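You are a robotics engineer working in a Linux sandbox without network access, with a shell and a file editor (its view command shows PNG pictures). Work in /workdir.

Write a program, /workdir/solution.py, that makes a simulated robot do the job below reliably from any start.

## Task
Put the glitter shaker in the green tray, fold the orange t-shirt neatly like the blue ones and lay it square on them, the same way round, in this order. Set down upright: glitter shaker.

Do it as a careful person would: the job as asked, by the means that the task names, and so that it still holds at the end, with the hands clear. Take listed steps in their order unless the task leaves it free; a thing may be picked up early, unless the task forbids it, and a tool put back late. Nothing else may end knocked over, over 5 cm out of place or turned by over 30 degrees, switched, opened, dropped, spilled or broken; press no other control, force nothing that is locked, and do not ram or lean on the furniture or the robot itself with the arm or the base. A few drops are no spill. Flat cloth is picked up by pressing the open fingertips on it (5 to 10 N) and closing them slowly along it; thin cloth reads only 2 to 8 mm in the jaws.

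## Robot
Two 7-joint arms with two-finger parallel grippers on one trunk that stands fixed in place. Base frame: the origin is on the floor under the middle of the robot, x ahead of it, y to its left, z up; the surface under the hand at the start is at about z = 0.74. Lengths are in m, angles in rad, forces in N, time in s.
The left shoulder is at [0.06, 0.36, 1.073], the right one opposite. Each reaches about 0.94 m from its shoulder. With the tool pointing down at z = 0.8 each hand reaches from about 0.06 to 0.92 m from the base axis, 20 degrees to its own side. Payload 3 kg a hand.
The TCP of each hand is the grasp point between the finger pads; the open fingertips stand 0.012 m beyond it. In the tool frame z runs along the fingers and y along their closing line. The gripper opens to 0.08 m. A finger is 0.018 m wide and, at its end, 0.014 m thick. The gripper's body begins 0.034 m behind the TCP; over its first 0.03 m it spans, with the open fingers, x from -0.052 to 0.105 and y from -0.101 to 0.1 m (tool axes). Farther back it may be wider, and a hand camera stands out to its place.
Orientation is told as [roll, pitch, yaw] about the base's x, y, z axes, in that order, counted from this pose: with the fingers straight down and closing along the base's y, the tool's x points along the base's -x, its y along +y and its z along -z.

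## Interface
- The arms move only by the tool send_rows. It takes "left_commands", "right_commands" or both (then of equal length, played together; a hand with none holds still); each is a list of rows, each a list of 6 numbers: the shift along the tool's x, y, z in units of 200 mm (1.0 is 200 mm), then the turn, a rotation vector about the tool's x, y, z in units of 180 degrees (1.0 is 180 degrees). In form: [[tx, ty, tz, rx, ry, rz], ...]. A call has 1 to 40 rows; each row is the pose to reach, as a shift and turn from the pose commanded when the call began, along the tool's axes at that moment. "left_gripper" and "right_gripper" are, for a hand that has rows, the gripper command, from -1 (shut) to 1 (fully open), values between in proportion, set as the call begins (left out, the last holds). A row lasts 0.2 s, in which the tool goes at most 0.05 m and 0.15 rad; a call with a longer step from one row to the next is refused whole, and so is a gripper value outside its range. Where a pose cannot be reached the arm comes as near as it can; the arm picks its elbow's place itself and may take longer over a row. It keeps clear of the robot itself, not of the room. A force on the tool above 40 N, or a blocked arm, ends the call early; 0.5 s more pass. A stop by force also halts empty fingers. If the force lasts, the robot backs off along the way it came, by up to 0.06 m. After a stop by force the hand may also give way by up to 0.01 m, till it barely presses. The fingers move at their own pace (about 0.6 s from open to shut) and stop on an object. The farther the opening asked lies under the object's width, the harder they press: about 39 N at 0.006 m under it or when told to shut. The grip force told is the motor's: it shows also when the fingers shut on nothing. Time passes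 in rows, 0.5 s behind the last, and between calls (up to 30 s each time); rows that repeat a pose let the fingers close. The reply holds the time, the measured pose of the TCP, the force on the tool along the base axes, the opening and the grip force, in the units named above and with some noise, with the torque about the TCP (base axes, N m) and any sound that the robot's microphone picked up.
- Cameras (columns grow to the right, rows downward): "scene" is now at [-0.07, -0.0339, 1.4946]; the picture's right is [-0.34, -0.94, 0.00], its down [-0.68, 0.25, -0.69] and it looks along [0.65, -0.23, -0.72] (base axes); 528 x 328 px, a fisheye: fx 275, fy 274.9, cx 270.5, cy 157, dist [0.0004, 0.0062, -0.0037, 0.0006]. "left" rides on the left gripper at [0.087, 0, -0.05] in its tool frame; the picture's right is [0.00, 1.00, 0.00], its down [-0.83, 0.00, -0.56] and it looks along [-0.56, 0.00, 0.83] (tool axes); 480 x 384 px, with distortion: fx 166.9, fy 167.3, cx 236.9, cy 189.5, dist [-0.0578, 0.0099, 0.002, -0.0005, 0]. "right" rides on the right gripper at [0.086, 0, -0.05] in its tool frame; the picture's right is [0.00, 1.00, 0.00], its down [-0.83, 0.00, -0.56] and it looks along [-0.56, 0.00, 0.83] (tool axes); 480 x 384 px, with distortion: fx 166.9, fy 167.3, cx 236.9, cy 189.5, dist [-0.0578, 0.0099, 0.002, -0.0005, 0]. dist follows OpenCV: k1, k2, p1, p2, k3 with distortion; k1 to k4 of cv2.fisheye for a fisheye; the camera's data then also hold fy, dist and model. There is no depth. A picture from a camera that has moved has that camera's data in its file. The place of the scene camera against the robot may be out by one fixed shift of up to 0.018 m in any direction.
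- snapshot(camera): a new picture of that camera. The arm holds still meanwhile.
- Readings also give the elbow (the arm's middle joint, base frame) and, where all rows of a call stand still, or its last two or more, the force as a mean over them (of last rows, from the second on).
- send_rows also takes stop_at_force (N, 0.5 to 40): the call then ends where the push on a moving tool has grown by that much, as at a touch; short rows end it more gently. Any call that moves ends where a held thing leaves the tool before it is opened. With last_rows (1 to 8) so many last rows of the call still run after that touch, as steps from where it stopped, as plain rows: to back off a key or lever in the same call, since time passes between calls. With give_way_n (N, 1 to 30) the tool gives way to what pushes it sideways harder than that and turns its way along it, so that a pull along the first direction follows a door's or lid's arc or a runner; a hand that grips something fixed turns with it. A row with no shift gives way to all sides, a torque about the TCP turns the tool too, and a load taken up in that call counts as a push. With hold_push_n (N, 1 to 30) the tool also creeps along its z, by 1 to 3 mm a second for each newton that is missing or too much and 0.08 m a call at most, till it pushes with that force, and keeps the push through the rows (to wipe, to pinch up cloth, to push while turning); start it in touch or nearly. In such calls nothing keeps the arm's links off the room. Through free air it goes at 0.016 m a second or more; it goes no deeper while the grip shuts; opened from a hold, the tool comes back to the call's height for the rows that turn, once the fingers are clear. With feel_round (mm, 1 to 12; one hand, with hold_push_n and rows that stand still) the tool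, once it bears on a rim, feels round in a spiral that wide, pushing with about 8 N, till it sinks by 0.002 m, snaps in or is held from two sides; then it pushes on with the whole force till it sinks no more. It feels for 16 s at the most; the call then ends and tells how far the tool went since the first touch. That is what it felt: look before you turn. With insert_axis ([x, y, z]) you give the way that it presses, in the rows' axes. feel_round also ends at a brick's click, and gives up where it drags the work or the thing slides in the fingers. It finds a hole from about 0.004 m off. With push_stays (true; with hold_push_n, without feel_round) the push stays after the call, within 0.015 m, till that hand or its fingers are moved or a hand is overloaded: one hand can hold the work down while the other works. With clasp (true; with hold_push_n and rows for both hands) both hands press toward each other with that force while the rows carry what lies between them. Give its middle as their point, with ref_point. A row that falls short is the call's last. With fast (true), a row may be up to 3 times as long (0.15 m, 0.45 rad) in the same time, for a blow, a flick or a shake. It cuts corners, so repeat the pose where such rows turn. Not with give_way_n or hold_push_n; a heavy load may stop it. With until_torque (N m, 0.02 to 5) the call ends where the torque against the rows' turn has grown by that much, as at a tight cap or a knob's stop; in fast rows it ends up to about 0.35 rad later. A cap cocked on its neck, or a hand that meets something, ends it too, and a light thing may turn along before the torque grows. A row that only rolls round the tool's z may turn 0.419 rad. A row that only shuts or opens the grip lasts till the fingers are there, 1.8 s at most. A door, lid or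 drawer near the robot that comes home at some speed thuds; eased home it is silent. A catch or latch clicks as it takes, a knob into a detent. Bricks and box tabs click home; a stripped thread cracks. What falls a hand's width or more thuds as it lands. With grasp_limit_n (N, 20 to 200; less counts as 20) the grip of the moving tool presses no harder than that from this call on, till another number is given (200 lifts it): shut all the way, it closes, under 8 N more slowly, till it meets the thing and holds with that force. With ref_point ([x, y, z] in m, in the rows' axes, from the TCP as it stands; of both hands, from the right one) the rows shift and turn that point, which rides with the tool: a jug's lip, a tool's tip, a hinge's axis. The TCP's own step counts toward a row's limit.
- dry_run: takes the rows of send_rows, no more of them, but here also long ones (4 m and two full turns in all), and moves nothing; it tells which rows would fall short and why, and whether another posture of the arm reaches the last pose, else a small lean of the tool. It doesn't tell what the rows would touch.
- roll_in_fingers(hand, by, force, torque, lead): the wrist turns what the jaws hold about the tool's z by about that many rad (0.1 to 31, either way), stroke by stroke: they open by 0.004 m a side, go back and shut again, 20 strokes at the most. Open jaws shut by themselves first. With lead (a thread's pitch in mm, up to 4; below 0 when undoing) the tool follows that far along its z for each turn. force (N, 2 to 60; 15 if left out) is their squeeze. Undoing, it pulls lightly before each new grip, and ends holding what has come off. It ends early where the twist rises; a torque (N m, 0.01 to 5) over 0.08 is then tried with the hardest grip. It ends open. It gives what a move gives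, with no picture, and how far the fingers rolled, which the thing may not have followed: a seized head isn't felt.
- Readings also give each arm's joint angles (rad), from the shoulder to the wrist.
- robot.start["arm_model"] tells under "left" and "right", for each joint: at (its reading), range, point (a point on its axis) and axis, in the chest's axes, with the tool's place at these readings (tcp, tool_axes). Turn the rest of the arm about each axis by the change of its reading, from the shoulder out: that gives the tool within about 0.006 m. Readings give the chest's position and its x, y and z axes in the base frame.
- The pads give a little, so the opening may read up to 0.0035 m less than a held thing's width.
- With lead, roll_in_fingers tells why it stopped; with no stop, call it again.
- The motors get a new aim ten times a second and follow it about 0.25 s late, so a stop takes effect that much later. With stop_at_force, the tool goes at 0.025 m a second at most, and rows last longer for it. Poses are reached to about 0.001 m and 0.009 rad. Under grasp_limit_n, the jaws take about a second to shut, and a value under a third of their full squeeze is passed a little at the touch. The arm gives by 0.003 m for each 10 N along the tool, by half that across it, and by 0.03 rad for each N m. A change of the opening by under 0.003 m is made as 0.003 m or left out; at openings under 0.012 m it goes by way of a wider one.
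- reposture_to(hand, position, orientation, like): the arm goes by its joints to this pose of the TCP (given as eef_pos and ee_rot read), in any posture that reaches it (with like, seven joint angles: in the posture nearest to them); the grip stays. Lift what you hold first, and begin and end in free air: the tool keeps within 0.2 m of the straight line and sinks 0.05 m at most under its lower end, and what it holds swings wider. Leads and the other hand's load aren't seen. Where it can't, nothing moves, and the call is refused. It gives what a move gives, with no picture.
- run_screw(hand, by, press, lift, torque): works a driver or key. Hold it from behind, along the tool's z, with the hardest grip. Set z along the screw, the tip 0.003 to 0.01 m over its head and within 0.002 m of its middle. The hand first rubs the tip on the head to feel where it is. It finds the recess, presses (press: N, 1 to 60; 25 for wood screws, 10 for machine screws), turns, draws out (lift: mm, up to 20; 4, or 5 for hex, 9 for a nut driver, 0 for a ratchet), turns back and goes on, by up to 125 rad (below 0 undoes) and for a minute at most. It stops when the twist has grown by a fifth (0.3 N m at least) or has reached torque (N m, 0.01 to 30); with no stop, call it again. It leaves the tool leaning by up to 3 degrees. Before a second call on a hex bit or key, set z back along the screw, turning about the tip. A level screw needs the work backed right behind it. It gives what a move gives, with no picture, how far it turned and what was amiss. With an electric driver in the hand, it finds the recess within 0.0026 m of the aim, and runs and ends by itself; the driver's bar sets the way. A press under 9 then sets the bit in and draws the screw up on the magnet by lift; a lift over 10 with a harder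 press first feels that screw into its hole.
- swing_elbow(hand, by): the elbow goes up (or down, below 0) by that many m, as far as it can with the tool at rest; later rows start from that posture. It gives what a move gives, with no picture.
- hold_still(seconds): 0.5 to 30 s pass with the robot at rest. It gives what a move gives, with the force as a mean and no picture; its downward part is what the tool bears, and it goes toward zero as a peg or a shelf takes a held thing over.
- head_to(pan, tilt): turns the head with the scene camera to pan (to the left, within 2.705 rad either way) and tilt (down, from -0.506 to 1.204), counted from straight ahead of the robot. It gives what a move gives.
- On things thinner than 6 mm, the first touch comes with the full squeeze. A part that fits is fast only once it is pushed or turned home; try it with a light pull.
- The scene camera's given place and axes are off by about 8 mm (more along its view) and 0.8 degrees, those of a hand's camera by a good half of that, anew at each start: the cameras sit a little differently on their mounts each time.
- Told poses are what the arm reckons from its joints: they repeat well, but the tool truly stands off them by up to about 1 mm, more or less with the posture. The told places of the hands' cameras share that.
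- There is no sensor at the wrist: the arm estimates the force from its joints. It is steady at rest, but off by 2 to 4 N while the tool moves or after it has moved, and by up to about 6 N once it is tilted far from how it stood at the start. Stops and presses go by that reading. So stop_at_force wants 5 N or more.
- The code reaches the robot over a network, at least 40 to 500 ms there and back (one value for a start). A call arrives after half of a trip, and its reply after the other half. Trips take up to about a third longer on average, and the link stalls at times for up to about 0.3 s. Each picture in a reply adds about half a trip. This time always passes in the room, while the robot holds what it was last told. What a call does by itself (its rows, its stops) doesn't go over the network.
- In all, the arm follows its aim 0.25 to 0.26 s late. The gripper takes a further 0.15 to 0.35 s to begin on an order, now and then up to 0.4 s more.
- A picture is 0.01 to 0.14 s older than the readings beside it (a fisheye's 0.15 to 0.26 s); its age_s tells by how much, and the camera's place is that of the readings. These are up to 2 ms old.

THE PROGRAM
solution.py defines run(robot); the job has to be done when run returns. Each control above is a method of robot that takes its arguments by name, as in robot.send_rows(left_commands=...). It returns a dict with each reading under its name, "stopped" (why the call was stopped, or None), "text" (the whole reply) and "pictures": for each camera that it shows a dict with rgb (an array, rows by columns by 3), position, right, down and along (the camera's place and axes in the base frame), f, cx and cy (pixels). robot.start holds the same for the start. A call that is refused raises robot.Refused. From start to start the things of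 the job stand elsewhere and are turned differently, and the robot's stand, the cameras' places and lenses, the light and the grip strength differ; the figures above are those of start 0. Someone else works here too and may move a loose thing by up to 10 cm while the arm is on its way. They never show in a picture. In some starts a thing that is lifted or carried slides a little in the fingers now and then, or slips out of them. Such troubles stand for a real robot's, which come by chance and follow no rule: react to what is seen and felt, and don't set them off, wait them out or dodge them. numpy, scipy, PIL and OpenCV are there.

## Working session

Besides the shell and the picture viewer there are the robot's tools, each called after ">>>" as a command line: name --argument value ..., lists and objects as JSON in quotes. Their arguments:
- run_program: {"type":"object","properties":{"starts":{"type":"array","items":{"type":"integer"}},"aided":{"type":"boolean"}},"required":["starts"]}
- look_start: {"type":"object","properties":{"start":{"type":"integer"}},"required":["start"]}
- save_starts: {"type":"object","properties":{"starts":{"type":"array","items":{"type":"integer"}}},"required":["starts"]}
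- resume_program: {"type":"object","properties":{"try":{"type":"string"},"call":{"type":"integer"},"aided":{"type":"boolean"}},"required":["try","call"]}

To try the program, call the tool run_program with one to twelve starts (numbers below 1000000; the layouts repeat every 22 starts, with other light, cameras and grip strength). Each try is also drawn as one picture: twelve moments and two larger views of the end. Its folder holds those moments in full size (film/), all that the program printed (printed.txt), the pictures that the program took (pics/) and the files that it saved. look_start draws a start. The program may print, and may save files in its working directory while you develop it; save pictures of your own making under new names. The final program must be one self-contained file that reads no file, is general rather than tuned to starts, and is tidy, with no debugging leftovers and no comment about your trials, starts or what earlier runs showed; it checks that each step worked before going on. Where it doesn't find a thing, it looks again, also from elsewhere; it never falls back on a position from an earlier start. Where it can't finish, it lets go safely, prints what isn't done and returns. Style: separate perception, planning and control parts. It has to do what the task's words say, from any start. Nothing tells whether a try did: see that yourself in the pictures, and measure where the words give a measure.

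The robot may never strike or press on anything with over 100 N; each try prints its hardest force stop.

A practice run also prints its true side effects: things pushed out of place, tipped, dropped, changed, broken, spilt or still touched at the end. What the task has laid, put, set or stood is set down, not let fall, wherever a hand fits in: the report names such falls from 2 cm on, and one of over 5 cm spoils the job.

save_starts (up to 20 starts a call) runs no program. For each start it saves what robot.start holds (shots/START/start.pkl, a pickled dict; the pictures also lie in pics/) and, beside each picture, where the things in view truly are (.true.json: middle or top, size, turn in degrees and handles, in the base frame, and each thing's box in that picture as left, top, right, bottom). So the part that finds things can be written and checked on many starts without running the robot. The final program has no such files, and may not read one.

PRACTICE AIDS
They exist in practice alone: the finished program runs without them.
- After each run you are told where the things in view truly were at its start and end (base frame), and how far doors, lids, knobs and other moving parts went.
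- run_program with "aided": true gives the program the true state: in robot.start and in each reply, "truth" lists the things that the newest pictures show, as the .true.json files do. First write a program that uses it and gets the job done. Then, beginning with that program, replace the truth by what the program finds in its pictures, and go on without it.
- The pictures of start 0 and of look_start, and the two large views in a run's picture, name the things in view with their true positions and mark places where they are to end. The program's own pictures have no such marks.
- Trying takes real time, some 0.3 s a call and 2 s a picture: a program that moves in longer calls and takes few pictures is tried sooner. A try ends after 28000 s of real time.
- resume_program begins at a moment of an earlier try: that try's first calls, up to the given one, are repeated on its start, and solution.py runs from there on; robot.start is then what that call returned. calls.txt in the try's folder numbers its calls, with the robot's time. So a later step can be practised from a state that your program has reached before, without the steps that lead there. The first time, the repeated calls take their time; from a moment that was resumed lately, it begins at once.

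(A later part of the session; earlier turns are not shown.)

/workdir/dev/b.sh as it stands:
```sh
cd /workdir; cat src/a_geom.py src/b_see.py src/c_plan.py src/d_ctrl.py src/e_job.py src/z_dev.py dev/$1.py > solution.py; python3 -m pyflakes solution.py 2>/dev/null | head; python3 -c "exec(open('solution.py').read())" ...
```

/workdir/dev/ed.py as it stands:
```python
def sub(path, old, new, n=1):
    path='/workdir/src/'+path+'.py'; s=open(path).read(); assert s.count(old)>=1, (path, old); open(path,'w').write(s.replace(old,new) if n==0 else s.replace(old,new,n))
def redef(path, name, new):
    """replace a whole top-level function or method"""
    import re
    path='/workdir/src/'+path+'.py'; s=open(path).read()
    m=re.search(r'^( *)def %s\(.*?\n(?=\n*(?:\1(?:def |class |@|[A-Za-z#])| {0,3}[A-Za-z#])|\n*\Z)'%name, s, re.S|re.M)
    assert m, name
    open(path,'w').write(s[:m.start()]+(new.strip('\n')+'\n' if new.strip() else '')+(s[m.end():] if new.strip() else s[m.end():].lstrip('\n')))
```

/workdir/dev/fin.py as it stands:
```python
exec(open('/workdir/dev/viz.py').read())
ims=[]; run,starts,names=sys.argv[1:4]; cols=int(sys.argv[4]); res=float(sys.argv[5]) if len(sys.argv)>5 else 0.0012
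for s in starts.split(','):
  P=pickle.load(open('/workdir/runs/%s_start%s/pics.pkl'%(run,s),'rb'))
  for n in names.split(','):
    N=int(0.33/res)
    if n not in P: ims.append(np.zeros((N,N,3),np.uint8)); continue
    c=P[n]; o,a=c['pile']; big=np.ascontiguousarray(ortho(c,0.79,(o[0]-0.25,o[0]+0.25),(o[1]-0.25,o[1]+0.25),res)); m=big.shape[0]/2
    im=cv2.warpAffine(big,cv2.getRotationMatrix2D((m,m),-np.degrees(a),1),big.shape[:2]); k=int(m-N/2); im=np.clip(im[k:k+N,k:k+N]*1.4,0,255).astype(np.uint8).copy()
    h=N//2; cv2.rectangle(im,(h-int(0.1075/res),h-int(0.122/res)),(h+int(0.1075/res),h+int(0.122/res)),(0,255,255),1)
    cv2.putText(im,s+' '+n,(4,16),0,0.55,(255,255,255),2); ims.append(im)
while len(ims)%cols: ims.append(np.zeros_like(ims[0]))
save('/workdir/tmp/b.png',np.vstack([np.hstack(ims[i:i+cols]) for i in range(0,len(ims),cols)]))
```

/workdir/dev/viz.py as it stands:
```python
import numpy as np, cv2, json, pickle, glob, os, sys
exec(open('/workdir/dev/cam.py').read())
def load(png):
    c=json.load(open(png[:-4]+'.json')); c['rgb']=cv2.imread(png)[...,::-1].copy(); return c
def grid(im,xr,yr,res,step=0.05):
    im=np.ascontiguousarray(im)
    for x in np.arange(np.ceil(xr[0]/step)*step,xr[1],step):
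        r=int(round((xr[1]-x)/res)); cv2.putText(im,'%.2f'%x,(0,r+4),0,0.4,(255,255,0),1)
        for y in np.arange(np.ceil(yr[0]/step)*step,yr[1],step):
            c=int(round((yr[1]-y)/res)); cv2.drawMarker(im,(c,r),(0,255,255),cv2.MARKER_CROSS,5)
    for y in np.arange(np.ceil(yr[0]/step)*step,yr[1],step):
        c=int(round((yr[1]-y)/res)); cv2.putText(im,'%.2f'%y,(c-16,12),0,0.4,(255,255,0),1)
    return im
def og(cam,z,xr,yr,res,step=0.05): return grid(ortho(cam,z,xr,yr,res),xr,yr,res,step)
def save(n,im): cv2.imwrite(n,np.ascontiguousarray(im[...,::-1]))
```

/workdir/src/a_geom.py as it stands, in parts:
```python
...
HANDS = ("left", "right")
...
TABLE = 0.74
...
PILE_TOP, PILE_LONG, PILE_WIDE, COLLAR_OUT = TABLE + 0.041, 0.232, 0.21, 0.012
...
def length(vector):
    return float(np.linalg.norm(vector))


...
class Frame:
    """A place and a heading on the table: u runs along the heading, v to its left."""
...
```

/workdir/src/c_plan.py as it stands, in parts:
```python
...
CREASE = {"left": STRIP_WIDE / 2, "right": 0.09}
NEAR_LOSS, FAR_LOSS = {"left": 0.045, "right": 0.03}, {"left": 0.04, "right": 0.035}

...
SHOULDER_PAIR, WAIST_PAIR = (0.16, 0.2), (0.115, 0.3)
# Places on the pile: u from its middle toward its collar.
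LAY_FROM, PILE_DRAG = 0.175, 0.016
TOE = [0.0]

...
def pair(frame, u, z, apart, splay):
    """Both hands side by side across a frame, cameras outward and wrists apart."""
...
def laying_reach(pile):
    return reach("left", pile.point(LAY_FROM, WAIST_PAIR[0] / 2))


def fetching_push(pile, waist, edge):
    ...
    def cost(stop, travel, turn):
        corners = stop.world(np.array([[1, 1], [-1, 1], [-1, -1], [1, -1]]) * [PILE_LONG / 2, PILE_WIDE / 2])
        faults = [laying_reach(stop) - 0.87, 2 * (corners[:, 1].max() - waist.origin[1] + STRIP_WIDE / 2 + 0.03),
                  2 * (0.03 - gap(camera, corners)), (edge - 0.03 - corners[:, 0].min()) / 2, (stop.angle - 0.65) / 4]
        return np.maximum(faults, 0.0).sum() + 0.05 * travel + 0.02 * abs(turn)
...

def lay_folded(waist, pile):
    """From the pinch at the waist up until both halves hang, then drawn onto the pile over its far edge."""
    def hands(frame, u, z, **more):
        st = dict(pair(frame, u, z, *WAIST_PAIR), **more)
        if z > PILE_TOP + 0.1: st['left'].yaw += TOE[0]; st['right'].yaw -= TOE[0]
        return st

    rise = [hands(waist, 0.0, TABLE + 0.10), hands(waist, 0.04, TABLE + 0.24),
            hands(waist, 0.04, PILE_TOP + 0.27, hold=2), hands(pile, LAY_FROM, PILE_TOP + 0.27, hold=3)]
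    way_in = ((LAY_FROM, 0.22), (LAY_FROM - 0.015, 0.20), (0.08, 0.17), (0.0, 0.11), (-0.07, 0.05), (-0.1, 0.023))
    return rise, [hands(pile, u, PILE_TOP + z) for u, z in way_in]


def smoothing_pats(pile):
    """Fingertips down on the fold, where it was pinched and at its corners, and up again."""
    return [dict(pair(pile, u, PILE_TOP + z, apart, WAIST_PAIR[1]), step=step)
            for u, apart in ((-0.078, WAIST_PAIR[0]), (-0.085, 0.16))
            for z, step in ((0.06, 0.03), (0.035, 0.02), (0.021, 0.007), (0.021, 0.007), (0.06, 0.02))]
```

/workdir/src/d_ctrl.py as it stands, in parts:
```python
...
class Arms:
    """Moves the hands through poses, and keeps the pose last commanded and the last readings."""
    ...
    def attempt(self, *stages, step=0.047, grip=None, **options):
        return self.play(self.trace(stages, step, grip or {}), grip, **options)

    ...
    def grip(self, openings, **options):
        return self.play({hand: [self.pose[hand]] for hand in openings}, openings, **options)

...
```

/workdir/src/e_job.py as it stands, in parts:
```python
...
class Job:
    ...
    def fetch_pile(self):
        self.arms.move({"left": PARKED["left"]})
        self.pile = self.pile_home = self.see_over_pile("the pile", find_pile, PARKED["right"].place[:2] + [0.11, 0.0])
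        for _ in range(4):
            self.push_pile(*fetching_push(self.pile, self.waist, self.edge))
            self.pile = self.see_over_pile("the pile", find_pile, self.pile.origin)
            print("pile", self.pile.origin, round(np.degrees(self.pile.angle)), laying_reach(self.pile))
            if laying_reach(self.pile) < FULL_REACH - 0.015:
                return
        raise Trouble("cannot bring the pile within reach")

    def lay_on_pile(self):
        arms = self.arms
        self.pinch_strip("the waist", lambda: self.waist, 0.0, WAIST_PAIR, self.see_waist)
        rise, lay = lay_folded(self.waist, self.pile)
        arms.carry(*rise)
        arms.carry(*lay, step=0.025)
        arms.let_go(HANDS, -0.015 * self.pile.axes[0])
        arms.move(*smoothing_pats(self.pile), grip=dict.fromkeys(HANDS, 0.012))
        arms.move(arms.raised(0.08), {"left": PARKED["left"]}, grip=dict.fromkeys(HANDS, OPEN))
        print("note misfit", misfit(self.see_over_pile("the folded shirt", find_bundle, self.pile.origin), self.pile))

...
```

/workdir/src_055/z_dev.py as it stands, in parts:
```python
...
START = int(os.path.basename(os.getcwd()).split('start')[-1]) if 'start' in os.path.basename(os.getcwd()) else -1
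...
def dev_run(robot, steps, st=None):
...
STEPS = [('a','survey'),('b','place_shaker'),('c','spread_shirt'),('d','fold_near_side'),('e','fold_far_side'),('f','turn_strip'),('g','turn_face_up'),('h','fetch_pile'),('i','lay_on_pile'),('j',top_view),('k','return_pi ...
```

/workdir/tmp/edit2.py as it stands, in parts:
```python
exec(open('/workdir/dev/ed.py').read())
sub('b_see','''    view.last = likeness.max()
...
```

>>> run_program --starts '[12,13,14,15,16,17,18,19,20,21,3,5]' --aided true

```text
start 12: the program ran to its end; ended at 332 s after 125 calls; force stops 0; side effects: none; picture: runs/060_start12/film.png
truly, at the start (base frame, m): glitter shaker middle [0.647, -0.236, 0.766], turned -32.0 degrees; green tray top [0.719, 0.327, 0.744], turned -82.0 degrees; orange t-shirt middle [0.766, 0.045, 0.75], its own corners (two of the hem, then the upper outer ends) [[0.702, 0.139, 0.767], [0.681, 0.098, 0.742], [0.765, 0.229, 0.758], [0.737, -0.226, 0.741]], the middle of its top edge [0.736, -0.036, 0.772], 42% lying open; small tray middle [0.719, 0.327, 0.752], turned -82.0 degrees; folded blue t-shirt middle [0.769, -0.462, 0.771], turned -97.0 degrees; folded blue t-shirt middle [0.778, -0.477, 0.75], turned -99.0 degrees
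truly, at the end (base frame, m): glitter shaker middle [0.716, 0.327, 0.77], turned -34.0 degrees; green tray top [0.719, 0.327, 0.744], turned -82.0 degrees; orange t-shirt middle [0.764, -0.457, 0.793], its own corners (two of the hem, then the upper outer ends) [[0.871, -0.426, 0.79], [0.851, -0.538, 0.789], [0.833, -0.495, 0.787], [0.843, -0.434, 0.792]], the middle of its top edge [0.883, -0.449, 0.788], 29% lying open; folded blue t-shirt middle [0.759, -0.457, 0.771], turned -97.0 degrees; folded blue t-shirt middle [0.768, -0.469, 0.75], turned -99.0 degrees; small tray middle [0.719, 0.327, 0.752], turned -82.0 degrees; glue bottle middle [1.01, -0.65, 0.827], turned -75.0 degrees
DONE

start 13: the program ran to its end; ended at 310 s after 124 calls; force stops 0; side effects: none; picture: runs/060_start13/film.png
truly, at the start (base frame, m): glitter shaker middle [0.63, -0.32, 0.766], turned 38.0 degrees; green tray top [0.758, 0.342, 0.744], turned -78.0 degrees; orange t-shirt middle [0.726, 0.051, 0.75], its own corners (two of the hem, then the upper outer ends) [[0.66, 0.143, 0.767], [0.64, 0.102, 0.742], [0.72, 0.236, 0.758], [0.704, -0.221, 0.741]], the middle of its top edge [0.698, -0.03, 0.772], 42% lying open; small tray middle [0.758, 0.342, 0.752], turned -78.0 degrees; folded blue t-shirt middle [0.748, -0.5, 0.771], turned -102.0 degrees; folded blue t-shirt middle [0.756, -0.514, 0.75], turned -105.0 degrees
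truly, at the end (base frame, m): glitter shaker middle [0.749, 0.344, 0.77], turned 37.0 degrees; green tray top [0.758, 0.342, 0.744], turned -78.0 degrees; orange t-shirt middle [0.739, -0.49, 0.794], its own corners (two of the hem, then the upper outer ends) [[0.851, -0.479, 0.792], [0.834, -0.571, 0.789], [0.791, -0.482, 0.799], [0.815, -0.457, 0.794]], the middle of its top edge [0.856, -0.502, 0.791], 27% lying open; folded blue t-shirt middle [0.733, -0.492, 0.771], turned -99.0 degrees; folded blue t-shirt middle [0.741, -0.506, 0.75], turned -102.0 degrees; small tray middle [0.758, 0.342, 0.752], turned -78.0 degrees; glue bottle middle [1.01, -0.65, 0.827], turned -75.0 degrees
DONE

start 14: the program ran to its end; ended at 299 s after 124 calls; force stops 0; side effects: none; picture: runs/060_start14/film.png
truly, at the start (base frame, m): glitter shaker middle [0.788, -0.342, 0.766], turned 146.0 degrees; green tray top [0.68, 0.333, 0.744], turned -52.0 degrees; orange t-shirt middle [0.808, 0.06, 0.75], its own corners (two of the hem, then the upper outer ends) [[0.74, 0.151, 0.767], [0.721, 0.109, 0.742], [0.797, 0.245, 0.758], [0.795, -0.212, 0.741]], the middle of its top edge [0.783, -0.021, 0.772], 42% lying open; small tray middle [0.68, 0.333, 0.752], turned -52.0 degrees; folded blue t-shirt middle [0.78, -0.501, 0.771], turned -89.0 degrees
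truly, at the end (base frame, m): glitter shaker middle [0.675, 0.335, 0.77], turned 89.0 degrees; green tray top [0.68, 0.333, 0.744], turned -52.0 degrees; orange t-shirt middle [0.769, -0.512, 0.794], its own corners (two of the hem, then the upper outer ends) [[0.881, -0.485, 0.793], [0.868, -0.601, 0.787], [0.826, -0.525, 0.804], [0.826, -0.519, 0.786]], the middle of its top edge [0.883, -0.507, 0.785], 28% lying open; folded blue t-shirt middle [0.764, -0.499, 0.771], turned -93.0 degrees; folded blue t-shirt middle [0.775, -0.509, 0.75], turned -96.0 degrees; small tray middle [0.68, 0.333, 0.752], turned -52.0 degrees; glue bottle middle [1.06, -0.65, 0.827], turned -75.0 degrees
DONE

start 15: the program ran to its end; ended at 354 s after 127 calls; force stops 0; side effects: none; picture: runs/060_start15/film.png
truly, at the start (base frame, m): glitter shaker middle [0.67, -0.227, 0.766], turned 88.0 degrees; green tray top [0.793, 0.328, 0.744], turned -62.0 degrees; orange t-shirt middle [0.76, 0.047, 0.75], its own corners (two of the hem, then the upper outer ends) [[0.701, 0.144, 0.767], [0.678, 0.104, 0.742], [0.768, 0.232, 0.758], [0.719, -0.222, 0.741]], the middle of its top edge [0.726, -0.032, 0.772], 42% lying open; small tray middle [0.793, 0.328, 0.752], turned -62.0 degrees
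truly, at the end (base frame, m): glitter shaker middle [0.791, 0.328, 0.77], turned 59.0 degrees; green tray top [0.793, 0.328, 0.744], turned -62.0 degrees; orange t-shirt middle [0.762, -0.498, 0.791], its own corners (two of the hem, then the upper outer ends) [[0.845, -0.418, 0.788], [0.888, -0.554, 0.766], [0.88, -0.584, 0.748], [0.82, -0.442, 0.79]], the middle of its top edge [0.863, -0.441, 0.782], 30% lying open; folded blue t-shirt middle [0.749, -0.491, 0.771], turned -74.0 degrees; folded blue t-shirt middle [0.763, -0.486, 0.75], turned -77.0 degrees; small tray middle [0.793, 0.328, 0.752], turned -62.0 degrees; glue bottle middle [1.01, -0.65, 0.827], turned -75.0 degrees
DONE

start 16: the program ran to its end; ended at 279 s after 122 calls; force stops 0; side effects: none; picture: runs/060_start16/film.png
truly, at the start (base frame, m): glitter shaker middle [0.596, -0.2, 0.766], turned 52.0 degrees; green tray top [0.792, 0.428, 0.744], turned -126.0 degrees; orange t-shirt middle [0.759, 0.162, 0.75], its own corners (two of the hem, then the upper outer ends) [[0.693, 0.254, 0.767], [0.674, 0.213, 0.742], [0.753, 0.347, 0.758], [0.739, -0.11, 0.741]], the middle of its top edge [0.732, 0.081, 0.772], 42% lying open; small tray middle [0.792, 0.428, 0.752], turned -126.0 degrees
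truly, at the end (base frame, m): glitter shaker middle [0.788, 0.425, 0.77], turned 52.0 degrees; green tray top [0.792, 0.428, 0.744], turned -126.0 degrees; orange t-shirt middle [0.77, -0.401, 0.793], its own corners (two of the hem, then the upper outer ends) [[0.868, -0.399, 0.792], [0.848, -0.49, 0.789], [0.816, -0.49, 0.79], [0.849, -0.409, 0.796]], the middle of its top edge [0.887, -0.409, 0.777], 29% lying open; folded blue t-shirt middle [0.768, -0.389, 0.771], turned -101.0 degrees; folded blue t-shirt middle [0.775, -0.401, 0.75], turned -102.0 degrees; small tray middle [0.792, 0.428, 0.752], turned -126.0 degrees; glue bottle middle [1.01, -0.55, 0.827], turned -75.0 degrees
DONE

start 17: the program ran to its end; ended at 323 s after 125 calls; force stops 0; side effects: none; picture: runs/060_start17/film.png
truly, at the start (base frame, m): glitter shaker middle [0.695, -0.235, 0.766], turned 15.0 degrees; green tray top [0.652, 0.351, 0.744], turned -92.0 degrees; orange t-shirt middle [0.754, 0.089, 0.75], its own corners (two of the hem, then the upper outer ends) [[0.694, 0.186, 0.767], [0.672, 0.146, 0.742], [0.761, 0.274, 0.758], [0.714, -0.18, 0.741]], the middle of its top edge [0.72, 0.01, 0.772], 42% lying open; small tray middle [0.652, 0.351, 0.752], turned -92.0 degrees; folded blue t-shirt middle [0.757, -0.425, 0.771], turned -104.0 degrees; folded blue t-shirt middle [0.764, -0.438, 0.75], turned -106.0 degrees
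truly, at the end (base frame, m): glitter shaker middle [0.647, 0.351, 0.77], turned -14.0 degrees; green tray top [0.652, 0.351, 0.744], turned -92.0 degrees; orange t-shirt middle [0.75, -0.424, 0.794], its own corners (two of the hem, then the upper outer ends) [[0.864, -0.405, 0.788], [0.848, -0.496, 0.788], [0.823, -0.421, 0.804], [0.824, -0.419, 0.793]], the middle of its top edge [0.865, -0.443, 0.782], 28% lying open; folded blue t-shirt middle [0.745, -0.42, 0.771], turned -101.0 degrees; folded blue t-shirt middle [0.753, -0.434, 0.75], turned -104.0 degrees; small tray middle [0.652, 0.351, 0.752], turned -92.0 degrees; glue bottle middle [1.06, -0.6, 0.827], turned -75.0 degrees
DONE

start 18: the program ran to its end; ended at 320 s after 129 calls; force stops 0; side effects: none; picture: runs/060_start18/film.png
truly, at the start (base frame, m): glitter shaker middle [0.729, -0.305, 0.766], turned -120.0 degrees; green tray top [0.743, 0.315, 0.744], turned -118.0 degrees; orange t-shirt middle [0.704, 0.048, 0.75], its own corners (two of the hem, then the upper outer ends) [[0.648, 0.146, 0.767], [0.624, 0.108, 0.742], [0.718, 0.232, 0.758], [0.653, -0.22, 0.741]], the middle of its top edge [0.667, -0.03, 0.772], 42% lying open; small tray middle [0.743, 0.315, 0.752], turned -118.0 degrees; folded blue t-shirt middle [0.684, -0.468, 0.771], turned -96.0 degrees; folded blue t-shirt middle [0.693, -0.482, 0.75], turned -99.0 degrees
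truly, at the end (base frame, m): glitter shaker middle [0.736, 0.316, 0.77], turned -164.0 degrees; green tray top [0.743, 0.315, 0.744], turned -118.0 degrees; orange t-shirt middle [0.678, -0.46, 0.793], its own corners (two of the hem, then the upper outer ends) [[0.784, -0.422, 0.787], [0.775, -0.546, 0.789], [0.745, -0.464, 0.786], [0.756, -0.439, 0.788]], the middle of its top edge [0.798, -0.465, 0.779], 29% lying open; folded blue t-shirt middle [0.674, -0.463, 0.771], turned -98.0 degrees; folded blue t-shirt middle [0.683, -0.478, 0.75], turned -101.0 degrees; small tray middle [0.743, 0.315, 0.752], turned -118.0 degrees
DONE

start 19: the program ran to its end; ended at 295 s after 125 calls; force stops 0; side effects: none; picture: runs/060_start19/film.png
truly, at the start (base frame, m): glitter shaker middle [0.66, -0.283, 0.766], turned 158.0 degrees; green tray top [0.773, 0.348, 0.744], turned -77.0 degrees; orange t-shirt middle [0.781, 0.059, 0.75], its own corners (two of the hem, then the upper outer ends) [[0.717, 0.152, 0.767], [0.696, 0.111, 0.742], [0.779, 0.243, 0.758], [0.755, -0.212, 0.741]], the middle of its top edge [0.752, -0.022, 0.772], 42% lying open; small tray middle [0.773, 0.348, 0.752], turned -77.0 degrees; folded blue t-shirt middle [0.737, -0.477, 0.771], turned -113.0 degrees; folded blue t-shirt middle [0.743, -0.485, 0.75], turned -115.0 degrees
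truly, at the end (base frame, m): glitter shaker middle [0.767, 0.348, 0.77], turned 158.0 degrees; green tray top [0.773, 0.348, 0.744], turned -77.0 degrees; orange t-shirt middle [0.734, -0.481, 0.794], its own corners (two of the hem, then the upper outer ends) [[0.844, -0.485, 0.791], [0.822, -0.571, 0.791], [0.765, -0.488, 0.806], [0.816, -0.459, 0.795]], the middle of its top edge [0.846, -0.512, 0.79], 27% lying open; folded blue t-shirt middle [0.73, -0.475, 0.771], turned -106.0 degrees; folded blue t-shirt middle [0.738, -0.485, 0.75], turned -109.0 degrees; small tray middle [0.773, 0.348, 0.752], turned -77.0 degrees; glue bottle middle [1.01, -0.65, 0.827], turned -75.0 degrees
DONE

start 20: the program ran to its end; ended at 297 s after 124 calls; force stops 0; side effects: none; picture: runs/060_start20/film.png
truly, at the start (base frame, m): glitter shaker middle [0.631, -0.247, 0.766], turned 143.0 degrees; green tray top [0.761, 0.285, 0.744], turned -55.0 degrees; orange t-shirt middle [0.688, 0.012, 0.75], its own corners (two of the hem, then the upper outer ends) [[0.617, 0.1, 0.767], [0.599, 0.058, 0.742], [0.672, 0.195, 0.758], [0.682, -0.261, 0.741]], the middle of its top edge [0.665, -0.071, 0.772], 42% lying open; small tray middle [0.761, 0.285, 0.752], turned -55.0 degrees
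truly, at the end (base frame, m): glitter shaker middle [0.757, 0.287, 0.77], turned 129.0 degrees; green tray top [0.761, 0.285, 0.744], turned -55.0 degrees; orange t-shirt middle [0.699, -0.52, 0.794], its own corners (two of the hem, then the upper outer ends) [[0.793, -0.524, 0.79], [0.778, -0.591, 0.789], [0.756, -0.548, 0.787], [0.782, -0.521, 0.794]], the middle of its top edge [0.816, -0.542, 0.779], 28% lying open; folded blue t-shirt middle [0.696, -0.521, 0.771], turned -103.0 degrees; folded blue t-shirt middle [0.704, -0.533, 0.75], turned -106.0 degrees; small tray middle [0.761, 0.285, 0.752], turned -55.0 degrees; glue bottle middle [1.01, -0.7, 0.827], turned -75.0 degrees
DONE

start 21: the program ran to its end; ended at 303 s after 124 calls; force stops 0; side effects: none; picture: runs/060_start21/film.png
truly, at the start (base frame, m): glitter shaker middle [0.656, -0.312, 0.766], turned -108.0 degrees; green tray top [0.818, 0.237, 0.744], turned -81.0 degrees; orange t-shirt middle [0.74, -0.038, 0.75], its own corners (two of the hem, then the upper outer ends) [[0.675, 0.055, 0.767], [0.655, 0.014, 0.742], [0.737, 0.146, 0.758], [0.715, -0.309, 0.741]], the middle of its top edge [0.711, -0.119, 0.772], 42% lying open; small tray middle [0.818, 0.237, 0.752], turned -81.0 degrees; folded blue t-shirt middle [0.786, -0.478, 0.771], turned -91.0 degrees; folded blue t-shirt middle [0.796, -0.488, 0.75], turned -94.0 degrees
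truly, at the end (base frame, m): glitter shaker middle [0.808, 0.241, 0.77], turned -123.0 degrees; green tray top [0.818, 0.237, 0.744], turned -81.0 degrees; orange t-shirt middle [0.786, -0.473, 0.792], its own corners (two of the hem, then the upper outer ends) [[0.886, -0.452, 0.791], [0.888, -0.538, 0.786], [0.866, -0.48, 0.789], [0.861, -0.453, 0.793]], the middle of its top edge [0.906, -0.466, 0.783], 28% lying open; folded blue t-shirt middle [0.77, -0.473, 0.771], turned -93.0 degrees; folded blue t-shirt middle [0.781, -0.484, 0.75], turned -97.0 degrees; small tray middle [0.818, 0.237, 0.752], turned -81.0 degrees; glue bottle middle [1.01, -0.75, 0.827], turned -75.0 degrees
DONE

start 3: the program ran to its end; ended at 303 s after 128 calls; force stops 0; side effects: none; picture: runs/060_start3/film.png
truly, at the start (base frame, m): glitter shaker middle [0.651, -0.239, 0.766], turned -115.0 degrees; green tray top [0.706, 0.353, 0.744], turned -100.0 degrees; orange t-shirt middle [0.744, 0.058, 0.75], its own corners (two of the hem, then the upper outer ends) [[0.685, 0.155, 0.767], [0.662, 0.115, 0.742], [0.752, 0.243, 0.758], [0.703, -0.211, 0.741]], the middle of its top edge [0.71, -0.021, 0.772], 42% lying open; small tray middle [0.706, 0.353, 0.752], turned -100.0 degrees; folded blue t-shirt middle [0.81, -0.46, 0.771], turned -93.0 degrees
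truly, at the end (base frame, m): glitter shaker middle [0.703, 0.351, 0.77], turned -129.0 degrees; green tray top [0.706, 0.353, 0.744], turned -100.0 degrees; orange t-shirt middle [0.808, -0.459, 0.793], its own corners (two of the hem, then the upper outer ends) [[0.905, -0.452, 0.793], [0.904, -0.525, 0.793], [0.876, -0.505, 0.798], [0.882, -0.437, 0.793]], the middle of its top edge [0.922, -0.463, 0.784], 28% lying open; folded blue t-shirt middle [0.801, -0.457, 0.771], turned -94.0 degrees; folded blue t-shirt middle [0.812, -0.467, 0.75], turned -97.0 degrees; small tray middle [0.706, 0.353, 0.752], turned -100.0 degrees; glue bottle middle [1.01, -0.65, 0.827], turned -75.0 degrees
DONE

start 5: the program ran to its end; ended at 329 s after 128 calls; force stops 0; side effects: none; picture: runs/060_start5/film.png
truly, at the start (base frame, m): glitter shaker middle [0.62, -0.21, 0.766], turned -159.0 degrees; green tray top [0.716, 0.352, 0.744], turned -115.0 degrees; orange t-shirt middle [0.713, 0.041, 0.75], its own corners (two of the hem, then the upper outer ends) [[0.647, 0.133, 0.767], [0.627, 0.091, 0.742], [0.706, 0.226, 0.758], [0.694, -0.231, 0.741]], the middle of its top edge [0.686, -0.04, 0.772], 42% lying open; small tray middle [0.716, 0.352, 0.752], turned -115.0 degrees; folded blue t-shirt middle [0.832, -0.44, 0.771], turned -86.0 degrees; folded blue t-shirt middle [0.844, -0.445, 0.75], turned -89.0 degrees
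truly, at the end (base frame, m): glitter shaker middle [0.714, 0.354, 0.77], turned -172.0 degrees; green tray top [0.716, 0.352, 0.744], turned -115.0 degrees; orange t-shirt middle [0.814, -0.422, 0.793], its own corners (two of the hem, then the upper outer ends) [[0.921, -0.374, 0.789], [0.923, -0.494, 0.796], [0.859, -0.429, 0.786], [0.88, -0.398, 0.789]], the middle of its top edge [0.928, -0.415, 0.785], 28% lying open; folded blue t-shirt middle [0.811, -0.428, 0.771], turned -90.0 degrees; folded blue t-shirt middle [0.821, -0.434, 0.75], turned -93.0 degrees; small tray middle [0.716, 0.352, 0.752], turned -115.0 degrees; glue bottle middle [1.06, -0.65, 0.827], turned -75.0 degrees
DONE
```

```bash
cd /workdir; for s in 12 13 14 15 16 17 18 19 20 21 3 5; do f=runs/060_start$s/log.txt; echo "$s $(grep -c '>>' $f)>> $(grep '^strip' $f | awk '{printf "%.3f ", $NF}') $(grep '^note' $f | cut -c6-17) $(grep '^bundle' $f | tail -1 | cut -c7-)"; done; python3 dev/fin.py 060 12,14,16,18,20,13,15,17,19,21,3,5 l0r 6 0.0013
```

```text
12 2>> 0.189 0.190 0.191  misfit 0.016  [[-111, 88], [-111, -97], [124, -93], [106, 119]] neck [122, 23] top 0.813 home [-9, 8] 0
13 2>> 0.191 0.194 0.183  misfit 0.010  [[-111, 96], [-117, -82], [101, -115], [115, 106]] neck [123, 9] top 0.815 home [-13, 9] 3
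14 2>> 0.189 0.191 0.191  misfit 0.017  [[-107, 88], [-112, -98], [104, -128], [122, 85]] neck [119, -2] top 0.818 home [-15, 7] -3
15 2>> 0.198 0.199 0.183  misfit 0.015  [[111, 116], [-111, 88], [-98, -96], [95, -136]] neck [123, 17] top 0.814 home [-2, 4] -3
16 1>> 0.197 0.197 0.185  misfit 0.011  [[-112, 86], [-107, -103], [113, -109], [120, 101]] neck [121, 3] top 0.814 home [-9, 5] 4
17 2>> 0.180 0.182 0.185  misfit 0.009  [[-110, 93], [-106, -95], [112, -120], [114, 105]] neck [122, 0] top 0.816 home [-10, 7] 4
18 2>> 0.192 0.194 0.183  misfit 0.013  [[-115, 93], [-106, -93], [108, -108], [118, 107]] neck [123, 15] top 0.811 home [-8, 9] -2
19 2>> 0.189 0.191 0.182  misfit 0.013  [[-108, 89], [-110, -99], [103, -114], [119, 98]] neck [122, -4] top 0.818 home [-6, 8] 7
20 2>> 0.195 0.196 0.194  misfit 0.013  [[-109, 98], [-109, -96], [113, -100], [122, 105]] neck [122, 7] top 0.818 home [-8, 7] 8
21 2>> 0.195 0.197 0.183  misfit 0.009  [[123, 113], [-110, 83], [-96, -89], [121, -113]] neck [135, 14] top 0.816 home [-15, 7] -2
3 2>> 0.192 0.195 0.183  misfit 0.013  [[-107, 91], [-115, -88], [107, -110], [116, 113]] neck [121, 2] top 0.815 home [-4, 7] 0
5 2>> 0.200 0.201 0.195  misfit 0.012  [[114, 112], [-108, 110], [-105, -92], [107, -107]] neck [117, 13] top 0.817 home [-12, 7] -2
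```

View /workdir/tmp/b.png

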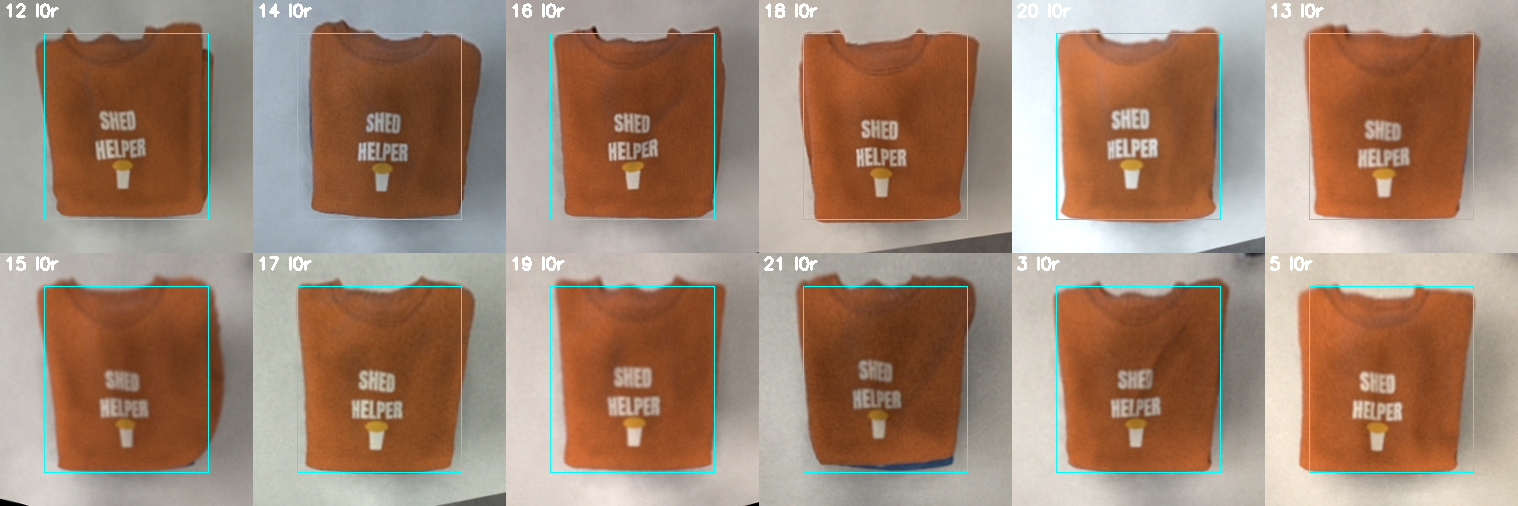

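```bash
cd /workdir; grep -h -B1 '>>' runs/060_start1[56]/log.txt | cut -c1-260; python3 dev/multi.py 060 12,14,16,18,20,13,15,17,19,21,3,5 g0l 0.748 0.60 0.94 -0.08 0.24 0.0013 6
```

```text
  16 t28 n11 r[0.61, -0.2003, 0.7665] F[0.0, -1.5, 0.1] w0.0351
  >> stopped in row 11 (right hand): the force on the tool changed by as much as was asked; the commanded pose now lies on the row's line, as far along as the tool got
--
  26 t55 n11 l[0.791, 0.3279, 0.7699] F[-0.8, 0.3, 0.0] w0.0351
  >> stopped in row 11 (left hand): the force on the tool changed by as much as was asked; the commanded pose now lies on the row's line, as far along as the tool got
--
  16 t25 n11 l[0.7906, 0.4254, 0.7702] F[0.4, 1.1, 0.7] w0.0353
  >> stopped in row 11 (left hand): the force on the tool changed by as much as was asked; the commanded pose now lies on the row's line, as far along as the tool got
```

View /workdir/tmp/b.png

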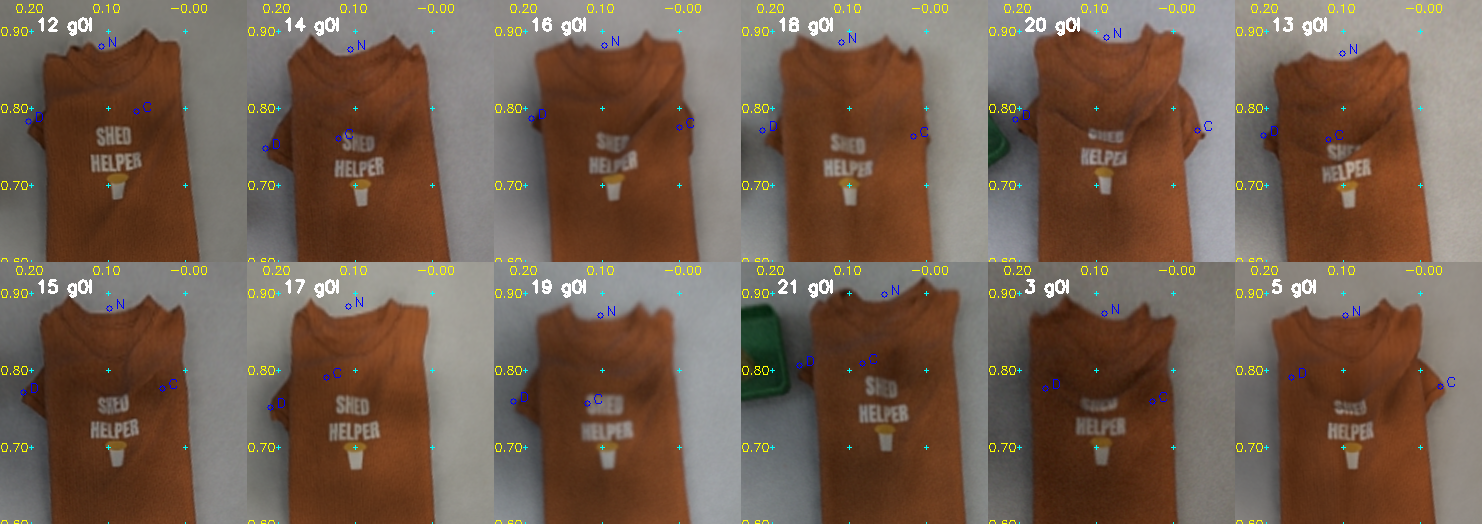

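```bash
cd /workdir; grep '^bundle' runs/060_start15/log.txt; python3 - <<'P'
exec(open('/workdir/dev/ed.py').read())
sub('c_plan','LAY_FROM, PILE_DRAG = 0.175, 0.016\nTOE = [0.0]','LAY_FROM, PILE_DRAG = 0.11, 0.016')
sub('c_plan','laying_reach(stop) - 0.87','laying_reach(stop) - 0.83')
sub('c_plan','{"left": 0.045, "right": 0.03}, {"left": 0.04, "right": 0.035}','{"left": 0.03, "right": 0.03}, {"left": 0.032, "right": 0.04}')
sub('e_job','FULL_REACH - 0.015','FULL_REACH - 0.045')
redef('c_plan','lay_folded','''
def lay_folded(waist, pile):
    """From the pinch at the waist up until both halves hang, then onto the pile: far end first, fold last."""
    def hands(frame, u, z, **more):
        return dict(pair(frame, u, z, *WAIST_PAIR), **more)

    rise = [hands(waist, 0.0, TABLE + 0.10), hands(waist, 0.04, TABLE + 0.24),
            hands(waist, 0.04, PILE_TOP + 0.27, hold=2), hands(pile, LAY_FROM, PILE_TOP + 0.27, hold=3)]
    way_in = ((LAY_FROM, 0.235), (0.08, 0.21), (0.0, 0.13), (-0.07, 0.05), (-0.098, 0.023))
    return rise, [hands(pile, u, PILE_TOP + z) for u, z in way_in]
''')
P
cat > dev/t9.py <<'P'
def run(robot):
    A = Arms(robot); A.grip(dict.fromkeys(HANDS, 0.0))
    for ap, sp in ((0.1, 0.3), (0.09, 0.3), (0.09, 0.36), (0.08, 0.36), (0.07, 0.36), (0.07, 0.42)):
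        out = []
        for F, u, z in ((Frame([0.645, 0.08], 0.03), 0, 0.86), (Frame([0.72, -0.2], 0.65), 0.11, 1.03), (Frame([0.72, -0.2], 0.65), -0.1, 0.86), (Frame([0.63, -0.25], 0.25), 0.11, 1.03)):
            st = pair(F, u, z, ap, sp); e = A.attempt(st)
            out.append('%.3f' % length(A.reading['left_eef_pos'] - np.array(A.reading['right_eef_pos'])) + ('!' if e or 'as far' in A.reading['text'] else ''))
        print(ap, sp, out)
P
bash dev/b.sh t9
```

```text
bundle [[111, 117], [-112, 89], [-99, -95], [95, -137]] neck [124, 18] top 0.814 home [-107, 263] 8
bundle [[111, 116], [-111, 88], [-98, -96], [95, -136]] neck [123, 17] top 0.814 home [-2, 4] -3
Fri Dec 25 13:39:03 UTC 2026
```

>>> run_program --starts '[0]' --aided true

```text
start 0: the program ran to its end; ended at 57 s after 25 calls; force stops 0; side effects: none; picture: runs/061_start0/film.png
truly, at the start (base frame, m): glitter shaker middle [0.706, -0.282, 0.766], turned 119.0 degrees; green tray top [0.74, 0.353, 0.744], turned -93.0 degrees; orange t-shirt middle [0.704, 0.06, 0.75], its own corners (two of the hem, then the upper outer ends) [[0.644, 0.157, 0.767], [0.622, 0.117, 0.742], [0.71, 0.245, 0.758], [0.664, -0.209, 0.741]], the middle of its top edge [0.67, -0.019, 0.772], 42% lying open; small tray middle [0.74, 0.353, 0.752], turned -93.0 degrees
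truly, at the end (base frame, m): glitter shaker middle [0.706, -0.282, 0.766], turned 119.0 degrees; green tray top [0.74, 0.353, 0.744], turned -93.0 degrees; orange t-shirt middle [0.704, 0.06, 0.75], its own corners (two of the hem, then the upper outer ends) [[0.644, 0.157, 0.767], [0.622, 0.117, 0.742], [0.71, 0.245, 0.758], [0.664, -0.209, 0.741]], the middle of its top edge [0.67, -0.019, 0.772], 42% lying open; folded blue t-shirt middle [0.719, -0.49, 0.771], turned -92.0 degrees; folded blue t-shirt middle [0.728, -0.501, 0.75], turned -95.0 degrees
0.1 0.3 ['0.101', '0.100', '0.099', '0.099']
0.09 0.3 ['0.090', '0.090', '0.090', '0.090']
0.09 0.36 ['0.091', '0.092', '0.090', '0.090']
0.08 0.36 ['0.080', '0.080', '0.081', '0.080']
0.07 0.36 ['0.071', '0.070', '0.070', '0.069']
0.07 0.42 ['0.069', '0.070', '0.070', '0.069']
```

```bash
cd /workdir; cat > dev/t1.py <<'P'
def run(robot):
    global WAIST_PAIR
    WAIST_PAIR = [(0.115, 0.3), (0.085, 0.33)][START % 2]
    dev_run(robot, STEPS[:10])
P
sed -i 's/for u, apart in ((-0.078, WAIST_PAIR\[0\]), (-0.085, 0.16))/for u, apart in ((-0.078, 0.1), (-0.085, 0.16))/' src/c_plan.py
cat > dev/res.sh <<'P'
# res.sh RUN starts...
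r=$1; shift; cd /workdir
for s in "$@"; do f=runs/${r}_start$s/log.txt; echo "$s $(grep '>>' $f | grep -vc 'as much as was asked')>> $(grep '^strip' $f | awk '{printf "%.3f ", $NF}') $(grep '^note' $f | cut -c6-17) $(grep '^FAIL' $f | cut -c1-90) $(grep '^bundle' $f | tail -1 | python3 -c "
import sys,re
l=sys.stdin.read()
if l:
    c=eval(l[7:l.index(']]')+2]); far=sorted([p for p in c if p[0]>0],key=lambda p:-p[1]); near=sorted([p for p in c if p[0]<0],key=lambda p:-p[1])
    print('collar',far[0][1],far[-1][1],'=',far[0][1]-far[-1][1],'u',far[0][0],far[-1][0],'| fold',near[0][1],near[-1][1],'=',near[0][1]-near[-1][1],'u',near[0][0],near[-1][0],l[l.index('neck'):].strip())")"; done
P
bash dev/b.sh t1
```

```text
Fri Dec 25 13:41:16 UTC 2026
```

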